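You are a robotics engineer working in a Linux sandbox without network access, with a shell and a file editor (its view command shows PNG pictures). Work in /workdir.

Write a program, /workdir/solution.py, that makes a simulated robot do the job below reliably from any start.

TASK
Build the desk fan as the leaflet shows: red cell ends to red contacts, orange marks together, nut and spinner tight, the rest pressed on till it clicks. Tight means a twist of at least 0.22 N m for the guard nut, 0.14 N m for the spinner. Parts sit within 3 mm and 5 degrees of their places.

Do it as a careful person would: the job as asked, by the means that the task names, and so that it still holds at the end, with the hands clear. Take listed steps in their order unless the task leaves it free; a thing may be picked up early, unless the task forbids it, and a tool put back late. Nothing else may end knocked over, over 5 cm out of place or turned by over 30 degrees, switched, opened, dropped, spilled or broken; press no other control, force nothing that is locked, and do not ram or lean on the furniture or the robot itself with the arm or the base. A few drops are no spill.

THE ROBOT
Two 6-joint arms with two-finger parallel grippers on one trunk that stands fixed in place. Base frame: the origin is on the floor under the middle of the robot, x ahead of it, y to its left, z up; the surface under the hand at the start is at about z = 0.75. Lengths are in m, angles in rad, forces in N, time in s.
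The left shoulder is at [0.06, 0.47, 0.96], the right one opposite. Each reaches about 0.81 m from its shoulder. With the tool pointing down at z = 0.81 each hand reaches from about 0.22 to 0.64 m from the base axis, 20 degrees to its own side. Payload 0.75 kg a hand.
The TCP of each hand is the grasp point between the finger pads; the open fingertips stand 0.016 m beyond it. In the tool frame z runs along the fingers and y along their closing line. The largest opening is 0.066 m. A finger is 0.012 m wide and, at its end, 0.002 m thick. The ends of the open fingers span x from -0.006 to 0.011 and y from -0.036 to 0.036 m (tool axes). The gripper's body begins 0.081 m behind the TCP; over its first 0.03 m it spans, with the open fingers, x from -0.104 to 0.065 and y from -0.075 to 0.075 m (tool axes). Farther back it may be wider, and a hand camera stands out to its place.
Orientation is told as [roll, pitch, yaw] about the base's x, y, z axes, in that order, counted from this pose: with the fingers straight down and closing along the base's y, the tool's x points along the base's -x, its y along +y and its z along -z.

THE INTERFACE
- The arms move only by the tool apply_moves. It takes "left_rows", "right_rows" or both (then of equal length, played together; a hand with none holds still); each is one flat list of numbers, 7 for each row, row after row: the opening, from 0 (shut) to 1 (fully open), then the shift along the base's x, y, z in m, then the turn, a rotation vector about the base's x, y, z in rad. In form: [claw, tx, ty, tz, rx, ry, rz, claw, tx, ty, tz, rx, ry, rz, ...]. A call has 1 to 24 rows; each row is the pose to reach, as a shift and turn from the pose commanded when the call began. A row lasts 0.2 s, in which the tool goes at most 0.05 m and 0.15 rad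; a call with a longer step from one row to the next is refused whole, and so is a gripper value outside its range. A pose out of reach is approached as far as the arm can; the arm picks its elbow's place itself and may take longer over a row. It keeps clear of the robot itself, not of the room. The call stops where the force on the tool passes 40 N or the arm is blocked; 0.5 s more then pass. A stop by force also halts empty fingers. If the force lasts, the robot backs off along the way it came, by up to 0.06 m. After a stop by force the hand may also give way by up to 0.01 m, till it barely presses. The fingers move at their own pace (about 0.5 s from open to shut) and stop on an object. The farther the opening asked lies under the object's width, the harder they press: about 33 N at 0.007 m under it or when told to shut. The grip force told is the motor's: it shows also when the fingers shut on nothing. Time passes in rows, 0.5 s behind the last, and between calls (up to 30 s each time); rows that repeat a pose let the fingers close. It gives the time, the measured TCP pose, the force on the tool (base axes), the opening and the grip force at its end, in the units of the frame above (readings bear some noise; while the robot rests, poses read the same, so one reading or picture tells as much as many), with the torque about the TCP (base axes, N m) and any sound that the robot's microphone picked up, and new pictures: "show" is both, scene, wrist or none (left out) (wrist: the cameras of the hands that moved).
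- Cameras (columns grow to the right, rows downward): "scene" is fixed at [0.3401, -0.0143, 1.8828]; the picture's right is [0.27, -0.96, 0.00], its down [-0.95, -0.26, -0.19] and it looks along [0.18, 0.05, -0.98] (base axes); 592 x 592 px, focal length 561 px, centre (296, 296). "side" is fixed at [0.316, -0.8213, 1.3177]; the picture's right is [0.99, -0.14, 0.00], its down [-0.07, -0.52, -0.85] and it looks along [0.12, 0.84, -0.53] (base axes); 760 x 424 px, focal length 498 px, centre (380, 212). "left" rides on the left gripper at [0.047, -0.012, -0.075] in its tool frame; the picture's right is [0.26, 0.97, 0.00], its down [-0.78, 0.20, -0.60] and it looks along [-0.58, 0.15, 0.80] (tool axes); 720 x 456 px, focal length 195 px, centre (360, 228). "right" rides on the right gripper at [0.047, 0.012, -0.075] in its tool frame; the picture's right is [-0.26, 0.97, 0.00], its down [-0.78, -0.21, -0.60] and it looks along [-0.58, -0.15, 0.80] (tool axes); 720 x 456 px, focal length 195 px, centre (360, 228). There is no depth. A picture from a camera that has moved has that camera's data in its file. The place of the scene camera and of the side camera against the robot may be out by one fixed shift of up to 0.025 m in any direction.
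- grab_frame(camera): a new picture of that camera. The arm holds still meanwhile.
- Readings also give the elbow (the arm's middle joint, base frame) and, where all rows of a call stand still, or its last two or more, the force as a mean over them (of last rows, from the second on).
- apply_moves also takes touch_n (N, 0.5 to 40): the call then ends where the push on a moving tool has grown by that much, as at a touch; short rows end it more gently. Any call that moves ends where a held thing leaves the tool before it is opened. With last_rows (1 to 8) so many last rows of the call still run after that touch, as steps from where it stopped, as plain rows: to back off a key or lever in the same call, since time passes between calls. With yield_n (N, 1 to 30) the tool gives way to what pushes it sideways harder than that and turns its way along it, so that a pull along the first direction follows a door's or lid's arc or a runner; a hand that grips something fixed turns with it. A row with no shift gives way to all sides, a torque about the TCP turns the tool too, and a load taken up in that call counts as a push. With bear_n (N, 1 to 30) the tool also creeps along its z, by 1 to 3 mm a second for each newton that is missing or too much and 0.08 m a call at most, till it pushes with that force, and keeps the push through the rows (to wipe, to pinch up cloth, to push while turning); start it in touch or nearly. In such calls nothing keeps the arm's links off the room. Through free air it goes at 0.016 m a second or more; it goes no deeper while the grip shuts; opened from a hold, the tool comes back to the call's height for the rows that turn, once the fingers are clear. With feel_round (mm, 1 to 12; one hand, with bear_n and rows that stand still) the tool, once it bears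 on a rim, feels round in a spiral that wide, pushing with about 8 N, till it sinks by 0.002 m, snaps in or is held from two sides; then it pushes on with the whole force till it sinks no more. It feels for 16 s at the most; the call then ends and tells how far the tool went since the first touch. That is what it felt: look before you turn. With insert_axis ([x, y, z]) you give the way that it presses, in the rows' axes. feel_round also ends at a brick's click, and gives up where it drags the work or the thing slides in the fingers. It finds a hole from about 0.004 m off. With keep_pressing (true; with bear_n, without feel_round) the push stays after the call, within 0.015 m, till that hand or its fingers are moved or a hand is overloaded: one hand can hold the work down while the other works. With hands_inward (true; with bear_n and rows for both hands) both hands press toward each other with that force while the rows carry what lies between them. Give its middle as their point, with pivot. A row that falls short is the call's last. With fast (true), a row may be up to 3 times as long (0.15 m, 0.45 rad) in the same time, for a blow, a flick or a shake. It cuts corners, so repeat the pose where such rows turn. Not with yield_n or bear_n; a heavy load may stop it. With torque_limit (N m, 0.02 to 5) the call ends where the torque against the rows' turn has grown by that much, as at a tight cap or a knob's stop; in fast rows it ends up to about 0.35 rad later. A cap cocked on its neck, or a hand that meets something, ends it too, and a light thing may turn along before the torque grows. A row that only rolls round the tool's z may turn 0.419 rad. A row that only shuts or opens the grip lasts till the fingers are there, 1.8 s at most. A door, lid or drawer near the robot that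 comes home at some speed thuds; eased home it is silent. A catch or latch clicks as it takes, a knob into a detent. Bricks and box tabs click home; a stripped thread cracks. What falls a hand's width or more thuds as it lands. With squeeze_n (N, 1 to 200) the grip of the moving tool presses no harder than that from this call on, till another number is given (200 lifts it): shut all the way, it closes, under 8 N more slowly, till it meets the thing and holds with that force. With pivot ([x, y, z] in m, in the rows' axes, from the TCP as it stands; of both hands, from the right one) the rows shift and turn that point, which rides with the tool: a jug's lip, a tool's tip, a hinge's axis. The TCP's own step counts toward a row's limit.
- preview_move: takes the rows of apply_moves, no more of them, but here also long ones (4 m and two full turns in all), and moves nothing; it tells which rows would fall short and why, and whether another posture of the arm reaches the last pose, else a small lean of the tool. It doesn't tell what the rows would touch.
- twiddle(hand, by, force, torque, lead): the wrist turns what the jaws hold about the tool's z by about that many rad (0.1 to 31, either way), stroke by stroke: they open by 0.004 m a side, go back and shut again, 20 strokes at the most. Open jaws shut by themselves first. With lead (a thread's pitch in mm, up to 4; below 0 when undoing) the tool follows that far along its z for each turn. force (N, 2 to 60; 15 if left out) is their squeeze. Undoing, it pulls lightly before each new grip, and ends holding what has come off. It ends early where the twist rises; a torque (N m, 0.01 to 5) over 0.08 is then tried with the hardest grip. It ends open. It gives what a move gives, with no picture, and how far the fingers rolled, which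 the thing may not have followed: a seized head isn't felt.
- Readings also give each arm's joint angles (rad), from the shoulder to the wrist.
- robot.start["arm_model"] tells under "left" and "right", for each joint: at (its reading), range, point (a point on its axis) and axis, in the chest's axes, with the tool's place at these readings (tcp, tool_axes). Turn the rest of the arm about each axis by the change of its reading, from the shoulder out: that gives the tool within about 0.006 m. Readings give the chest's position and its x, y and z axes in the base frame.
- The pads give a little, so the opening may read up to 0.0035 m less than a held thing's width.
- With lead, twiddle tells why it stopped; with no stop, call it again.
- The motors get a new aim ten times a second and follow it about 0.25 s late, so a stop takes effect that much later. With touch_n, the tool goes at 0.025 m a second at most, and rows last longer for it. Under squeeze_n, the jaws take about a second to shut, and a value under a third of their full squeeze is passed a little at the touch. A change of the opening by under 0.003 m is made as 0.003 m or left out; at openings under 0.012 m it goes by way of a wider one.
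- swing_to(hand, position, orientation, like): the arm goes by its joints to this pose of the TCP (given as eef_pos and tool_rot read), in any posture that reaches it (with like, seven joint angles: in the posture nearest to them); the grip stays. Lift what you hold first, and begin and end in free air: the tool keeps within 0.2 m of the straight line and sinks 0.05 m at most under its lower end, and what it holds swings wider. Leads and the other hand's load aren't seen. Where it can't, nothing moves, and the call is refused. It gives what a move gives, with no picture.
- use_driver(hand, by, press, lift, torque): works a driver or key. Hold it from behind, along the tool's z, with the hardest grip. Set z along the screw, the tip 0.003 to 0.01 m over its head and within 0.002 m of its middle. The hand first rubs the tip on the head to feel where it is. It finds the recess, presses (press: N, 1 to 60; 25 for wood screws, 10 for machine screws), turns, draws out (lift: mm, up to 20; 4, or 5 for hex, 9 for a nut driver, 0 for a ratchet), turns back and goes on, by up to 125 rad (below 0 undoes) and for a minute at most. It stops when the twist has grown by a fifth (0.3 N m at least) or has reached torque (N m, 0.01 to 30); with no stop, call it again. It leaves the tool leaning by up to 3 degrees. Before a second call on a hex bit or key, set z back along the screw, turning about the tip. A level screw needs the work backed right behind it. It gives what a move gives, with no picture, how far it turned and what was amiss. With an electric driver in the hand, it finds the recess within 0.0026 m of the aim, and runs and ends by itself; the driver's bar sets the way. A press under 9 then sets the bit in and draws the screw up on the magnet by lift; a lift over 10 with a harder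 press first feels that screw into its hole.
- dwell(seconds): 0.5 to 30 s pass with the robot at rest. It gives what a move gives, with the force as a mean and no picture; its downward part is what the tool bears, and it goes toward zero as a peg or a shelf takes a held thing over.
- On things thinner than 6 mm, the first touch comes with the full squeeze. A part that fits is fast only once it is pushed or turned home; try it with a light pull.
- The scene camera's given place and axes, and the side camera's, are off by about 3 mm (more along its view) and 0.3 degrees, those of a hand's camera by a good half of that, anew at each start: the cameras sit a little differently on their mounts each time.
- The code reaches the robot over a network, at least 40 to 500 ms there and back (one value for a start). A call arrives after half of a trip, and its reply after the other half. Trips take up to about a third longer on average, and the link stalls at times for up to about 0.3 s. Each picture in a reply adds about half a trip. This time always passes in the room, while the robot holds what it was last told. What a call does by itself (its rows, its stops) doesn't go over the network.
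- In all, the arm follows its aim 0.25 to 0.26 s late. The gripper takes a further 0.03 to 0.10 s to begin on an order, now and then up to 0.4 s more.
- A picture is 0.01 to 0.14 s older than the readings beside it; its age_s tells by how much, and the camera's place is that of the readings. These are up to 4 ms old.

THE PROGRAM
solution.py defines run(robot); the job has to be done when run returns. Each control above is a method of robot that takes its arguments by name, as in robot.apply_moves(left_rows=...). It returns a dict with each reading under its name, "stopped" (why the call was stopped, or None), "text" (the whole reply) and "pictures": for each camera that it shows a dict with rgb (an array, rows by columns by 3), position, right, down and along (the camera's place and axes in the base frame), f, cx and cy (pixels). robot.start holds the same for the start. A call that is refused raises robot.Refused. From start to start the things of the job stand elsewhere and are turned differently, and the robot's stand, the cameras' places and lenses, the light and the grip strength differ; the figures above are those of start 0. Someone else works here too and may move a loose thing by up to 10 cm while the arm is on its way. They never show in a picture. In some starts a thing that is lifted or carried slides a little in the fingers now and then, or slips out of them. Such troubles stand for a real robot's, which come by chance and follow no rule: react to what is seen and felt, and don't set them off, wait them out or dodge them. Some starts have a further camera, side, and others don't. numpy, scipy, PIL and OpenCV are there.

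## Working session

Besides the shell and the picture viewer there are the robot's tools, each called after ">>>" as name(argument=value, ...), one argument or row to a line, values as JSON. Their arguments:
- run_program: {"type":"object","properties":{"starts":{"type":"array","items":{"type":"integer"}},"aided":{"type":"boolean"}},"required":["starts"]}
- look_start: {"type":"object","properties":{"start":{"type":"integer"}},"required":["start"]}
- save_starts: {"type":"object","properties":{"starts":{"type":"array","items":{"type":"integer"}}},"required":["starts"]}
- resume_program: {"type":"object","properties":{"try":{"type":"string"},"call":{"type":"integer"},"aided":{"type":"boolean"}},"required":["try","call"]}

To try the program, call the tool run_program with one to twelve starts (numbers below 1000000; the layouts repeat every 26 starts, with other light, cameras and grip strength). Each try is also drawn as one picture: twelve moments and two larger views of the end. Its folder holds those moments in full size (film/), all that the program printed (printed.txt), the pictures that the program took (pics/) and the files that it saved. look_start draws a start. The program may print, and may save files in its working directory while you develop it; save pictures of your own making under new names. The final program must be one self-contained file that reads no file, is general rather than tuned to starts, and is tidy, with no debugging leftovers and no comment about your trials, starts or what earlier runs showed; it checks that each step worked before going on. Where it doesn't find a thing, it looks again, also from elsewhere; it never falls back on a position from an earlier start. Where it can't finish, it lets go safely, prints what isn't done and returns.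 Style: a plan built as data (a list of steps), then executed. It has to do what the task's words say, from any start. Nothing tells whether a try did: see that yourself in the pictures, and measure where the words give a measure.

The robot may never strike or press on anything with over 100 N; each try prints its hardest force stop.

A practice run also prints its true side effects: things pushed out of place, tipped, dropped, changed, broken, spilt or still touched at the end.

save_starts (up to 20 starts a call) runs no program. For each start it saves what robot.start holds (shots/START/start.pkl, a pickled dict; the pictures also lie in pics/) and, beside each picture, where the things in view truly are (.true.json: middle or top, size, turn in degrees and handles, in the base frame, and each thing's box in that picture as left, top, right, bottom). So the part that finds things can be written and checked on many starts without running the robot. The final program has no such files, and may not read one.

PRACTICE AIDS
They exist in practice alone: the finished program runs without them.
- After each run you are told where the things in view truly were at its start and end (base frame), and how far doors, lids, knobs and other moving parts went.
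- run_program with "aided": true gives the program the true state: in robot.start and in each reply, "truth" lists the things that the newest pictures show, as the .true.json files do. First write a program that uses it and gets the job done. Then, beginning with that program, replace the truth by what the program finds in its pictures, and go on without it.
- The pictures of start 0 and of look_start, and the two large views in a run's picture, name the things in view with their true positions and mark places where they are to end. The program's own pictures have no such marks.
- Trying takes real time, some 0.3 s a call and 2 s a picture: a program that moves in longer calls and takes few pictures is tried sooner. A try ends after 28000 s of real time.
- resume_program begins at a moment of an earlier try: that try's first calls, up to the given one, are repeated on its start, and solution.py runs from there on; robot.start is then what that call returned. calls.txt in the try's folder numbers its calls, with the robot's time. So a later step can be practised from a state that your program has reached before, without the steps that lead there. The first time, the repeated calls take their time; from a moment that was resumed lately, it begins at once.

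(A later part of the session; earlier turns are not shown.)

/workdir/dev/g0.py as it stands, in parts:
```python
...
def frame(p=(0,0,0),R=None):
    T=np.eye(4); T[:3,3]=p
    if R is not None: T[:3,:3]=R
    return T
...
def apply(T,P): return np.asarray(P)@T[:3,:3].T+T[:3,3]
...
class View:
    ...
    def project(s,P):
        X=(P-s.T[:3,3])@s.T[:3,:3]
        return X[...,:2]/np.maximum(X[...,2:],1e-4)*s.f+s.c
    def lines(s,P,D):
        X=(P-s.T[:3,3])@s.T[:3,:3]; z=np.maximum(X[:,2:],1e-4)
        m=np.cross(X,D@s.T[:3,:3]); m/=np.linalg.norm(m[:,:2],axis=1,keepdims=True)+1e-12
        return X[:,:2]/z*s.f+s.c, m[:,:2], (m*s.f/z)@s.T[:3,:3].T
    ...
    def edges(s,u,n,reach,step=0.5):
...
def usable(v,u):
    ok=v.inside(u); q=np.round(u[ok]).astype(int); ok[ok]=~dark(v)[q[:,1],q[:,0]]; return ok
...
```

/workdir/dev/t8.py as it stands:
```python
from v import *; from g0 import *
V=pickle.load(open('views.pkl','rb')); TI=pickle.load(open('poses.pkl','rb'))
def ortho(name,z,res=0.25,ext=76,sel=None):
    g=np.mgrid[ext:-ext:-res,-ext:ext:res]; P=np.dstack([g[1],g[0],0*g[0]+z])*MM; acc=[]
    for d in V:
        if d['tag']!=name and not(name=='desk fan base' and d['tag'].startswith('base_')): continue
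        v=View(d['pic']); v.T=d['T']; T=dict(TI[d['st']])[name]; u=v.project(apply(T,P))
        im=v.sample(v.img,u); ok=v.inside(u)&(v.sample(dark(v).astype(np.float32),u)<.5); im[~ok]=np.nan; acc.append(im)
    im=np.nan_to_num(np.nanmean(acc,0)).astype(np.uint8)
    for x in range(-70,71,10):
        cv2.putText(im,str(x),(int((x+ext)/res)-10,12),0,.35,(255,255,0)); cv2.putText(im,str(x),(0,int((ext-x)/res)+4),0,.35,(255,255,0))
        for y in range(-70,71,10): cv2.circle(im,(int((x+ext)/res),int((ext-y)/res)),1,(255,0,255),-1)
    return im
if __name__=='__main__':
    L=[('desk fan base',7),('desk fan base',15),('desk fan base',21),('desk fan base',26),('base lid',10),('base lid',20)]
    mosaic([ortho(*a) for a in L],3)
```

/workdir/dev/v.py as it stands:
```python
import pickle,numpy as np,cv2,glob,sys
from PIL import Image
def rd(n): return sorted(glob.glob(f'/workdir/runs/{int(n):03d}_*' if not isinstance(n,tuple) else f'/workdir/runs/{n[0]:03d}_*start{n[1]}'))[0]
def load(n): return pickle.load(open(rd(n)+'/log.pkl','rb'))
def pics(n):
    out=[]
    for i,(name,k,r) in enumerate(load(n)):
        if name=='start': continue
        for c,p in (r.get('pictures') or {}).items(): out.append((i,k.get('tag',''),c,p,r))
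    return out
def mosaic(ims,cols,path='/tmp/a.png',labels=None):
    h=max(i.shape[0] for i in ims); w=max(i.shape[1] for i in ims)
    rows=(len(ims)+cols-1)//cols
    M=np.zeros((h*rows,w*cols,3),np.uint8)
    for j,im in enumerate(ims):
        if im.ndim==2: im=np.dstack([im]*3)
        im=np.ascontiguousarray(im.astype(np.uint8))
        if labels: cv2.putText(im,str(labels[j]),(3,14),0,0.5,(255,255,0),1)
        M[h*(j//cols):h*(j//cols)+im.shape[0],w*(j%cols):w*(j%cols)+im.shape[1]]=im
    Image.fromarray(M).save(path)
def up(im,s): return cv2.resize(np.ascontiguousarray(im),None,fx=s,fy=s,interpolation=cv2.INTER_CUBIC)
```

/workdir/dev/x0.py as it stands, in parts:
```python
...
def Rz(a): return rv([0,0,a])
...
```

View /tmp/a.png

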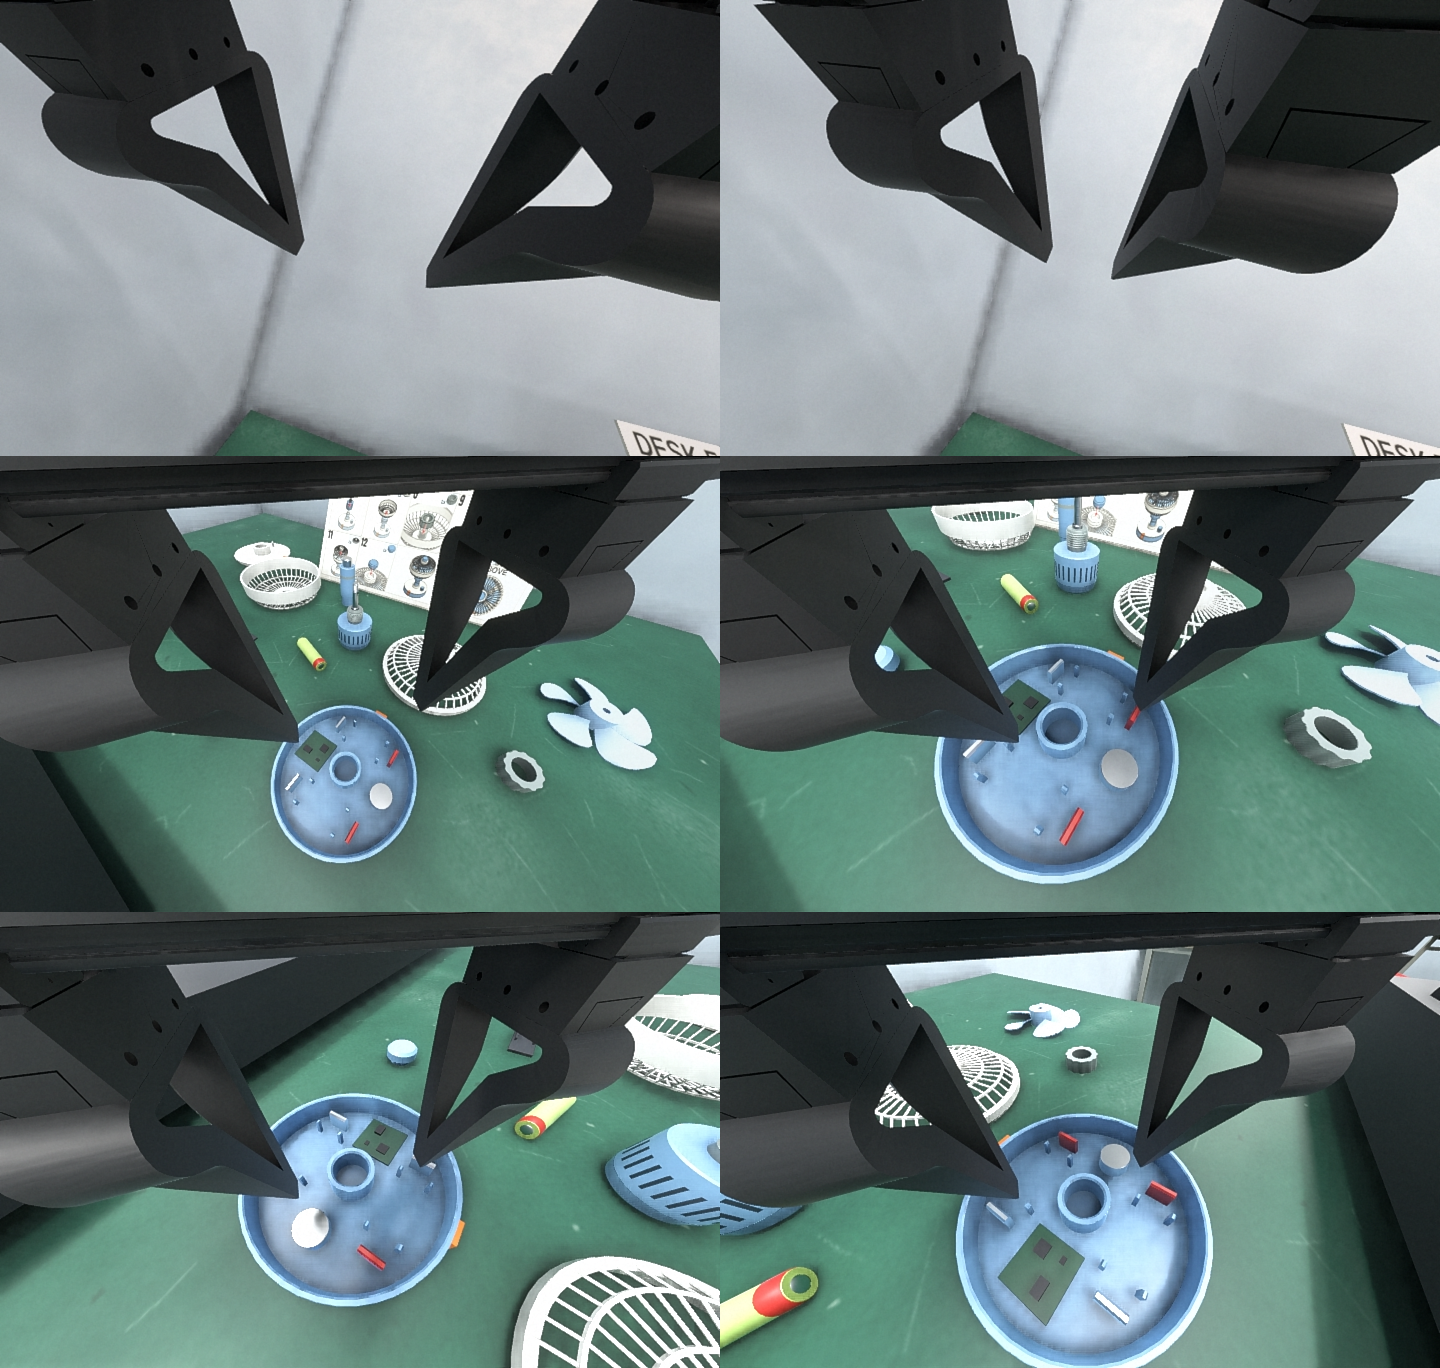

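```bash
cd /workdir/dev; python -c "
from t8 import *
L=[('propeller',4),('propeller',11),('propeller',18),('desk fan base',7),('desk fan base',16),('desk fan base',21)]
mosaic([ortho(*a) for a in L],3)
" 2>/dev/null
```

```text
(no output)
```

View /tmp/a.png

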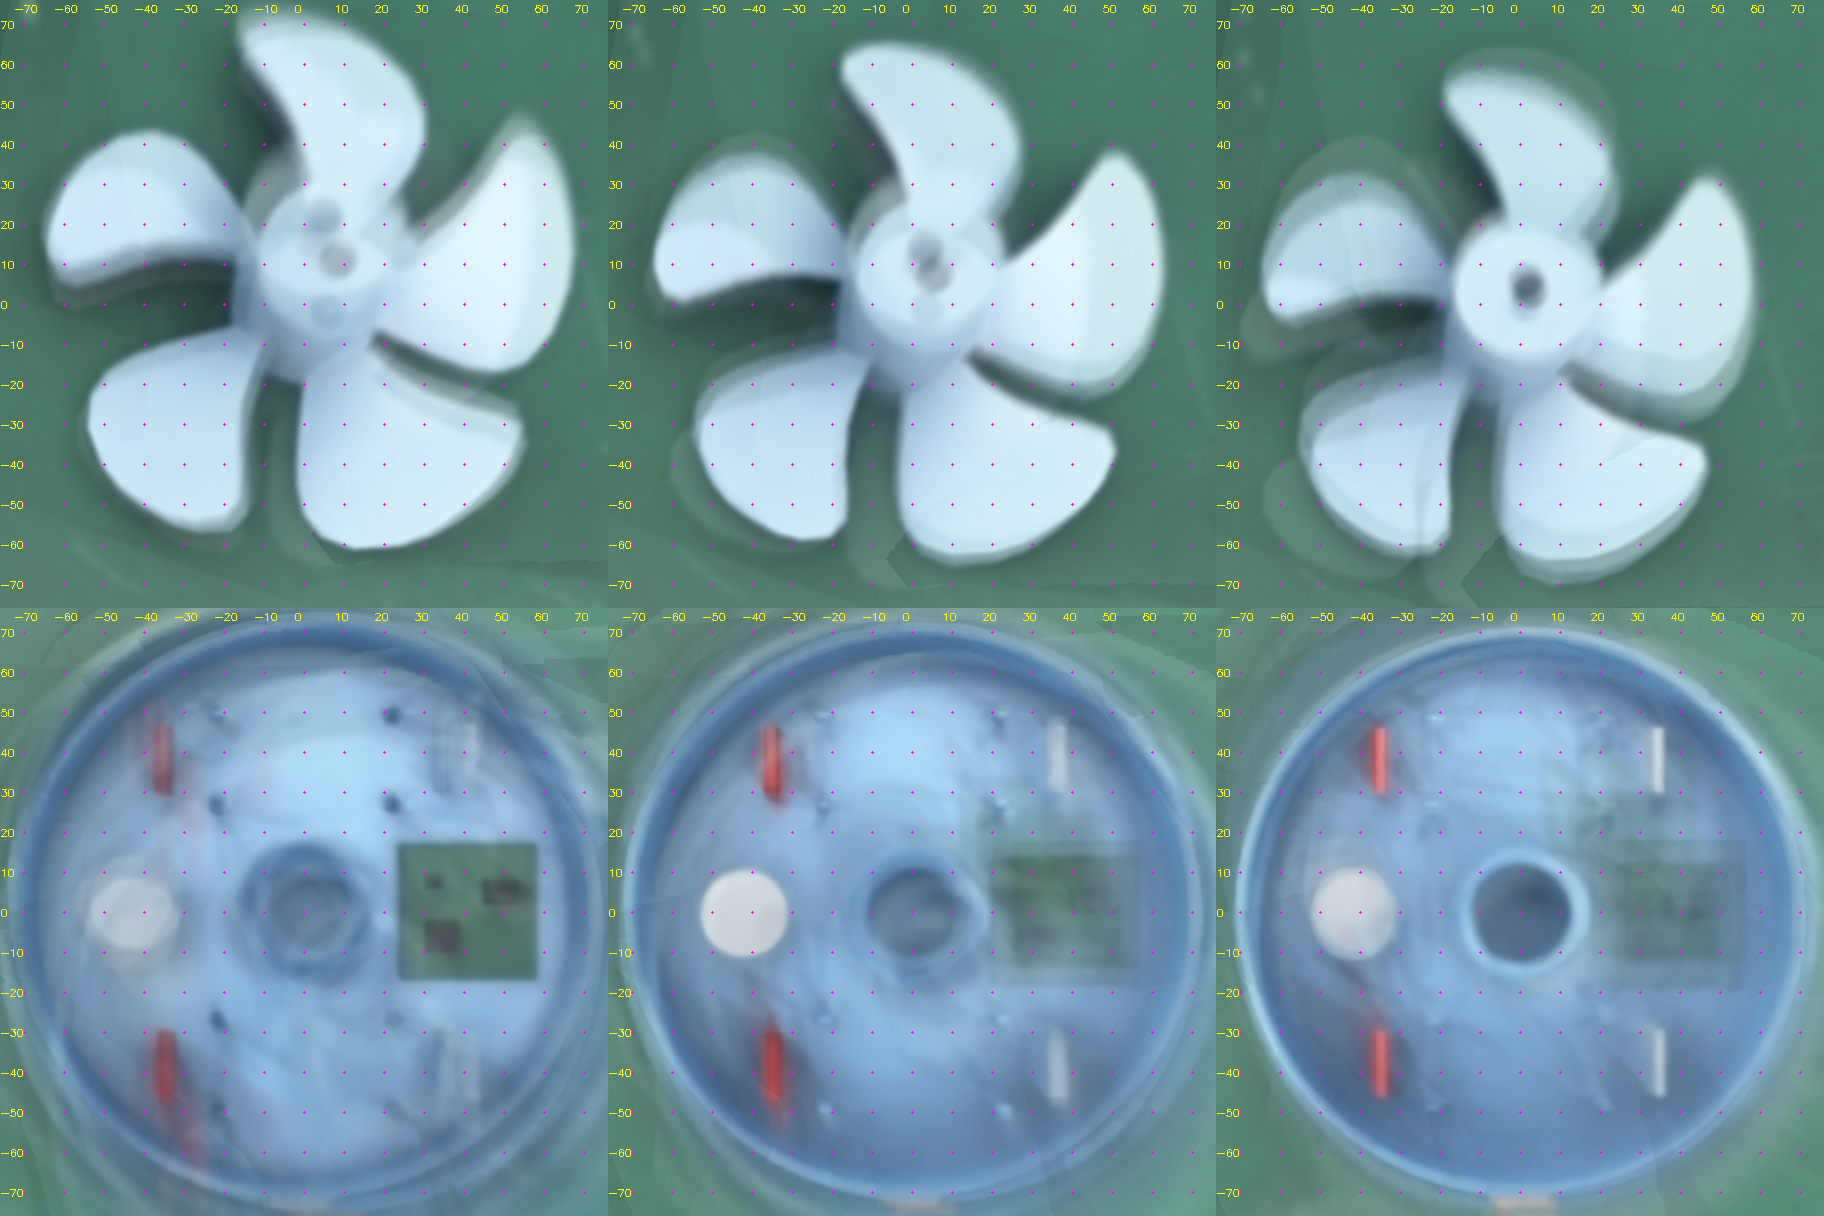

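```bash
cd /workdir/dev; cat > t10.py <<'E'
from v import *; from sh1 import *
np.set_printoptions(precision=1,suppress=True,linewidth=200)
V=pickle.load(open('views.pkl','rb')); TI=pickle.load(open('poses.pkl','rb'))
B=np.array([(20,-9,2),(32,-14,3),(45,-17,5),(55,-14,6),(62,-3,8),(63,10,11),(59,24,14),(52,33,16),(46,32,17),(38,21,19),(28,10,20),(21,6,21)],float)*MM
vs=[]
for d in V:
    v=View(d['pic']); v.T=d['T']; T=dict(TI[d['st']])['propeller']
    if np.linalg.norm(T[:3,3]-v.T[:3,3])<0.3: vs.append((v,T))
print(len(vs))
n=len(B); t=np.array([.17,.5,.83]); W=np.zeros(((n-1)*3,n)); Dm=W.copy()
for i in range(n-1): W[3*i:3*i+3,i]=1-t; W[3*i:3*i+3,i+1]=t; Dm[3*i:3*i+3,i]=-1; Dm[3*i:3*i+3,i+1]=1
for reach in (7,6,5,4,3,3,2,2,2,2):
    H=np.eye(3*n)*3e5; b=np.zeros(3*n); rs=[]
    for v,T in vs:
        for k in range(5):
            Tk=T@frame(R=Rz(k*2*np.pi/5)); P=apply(Tk,W@B); u,nn,g=v.lines(P,Dm@B@Tk[:3,:3].T); ok=usable(v,u)
            e,w=v.edges(u,nn,reach); w=w/(1+(e/.4/reach)**2)*ok
            J=(W[:,:,None]*(g@Tk[:3,:3])[:,None]).reshape(len(P),-1); H+=(J.T*w)@J; b+=(J.T*w)@e; rs+=list(abs(e[ok]))
    B+=np.linalg.solve(H,b).reshape(-1,3)
print(np.percentile(rs,[50,75,90])); print((B*1e3).round(1).tolist())
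ims=[]
for v,T in sorted(vs,key=lambda a:np.linalg.norm(a[1][:3,3]-a[0].T[:3,3]))[:12:2]:
    im=cv2.resize(v.rgb,None,fx=2,fy=2)
    for k in range(5):
        u=(v.project(apply(T@frame(R=Rz(k*2*np.pi/5)),B))+.5)*2-.5; cv2.polylines(im,[np.round(u*8).astype(np.int32)],False,(255,0,255),1,cv2.LINE_AA,3)
    c=(v.project(T[:3,3])*2).astype(int); ims.append(im[max(0,c[1]-280):c[1]+220,max(0,c[0]-280):c[0]+280][::-1,::-1])
mosaic(ims,3)
E
python t10.py
```

```text
28
[0.2 0.5 1. ]
[[20.7, -7.3, 4.1], [36.1, -13.8, 3.2], [47.8, -16.4, 2.6], [56.0, -13.8, 2.9], [62.7, -6.1, 4.0], [65.9, 9.3, 6.6], [60.9, 26.9, 10.1], [52.4, 35.4, 12.8], [46.0, 34.5, 14.1], [34.8, 18.8, 13.7], [26.0, 11.1, 13.0], [19.4, 6.1, 17.7]]
```

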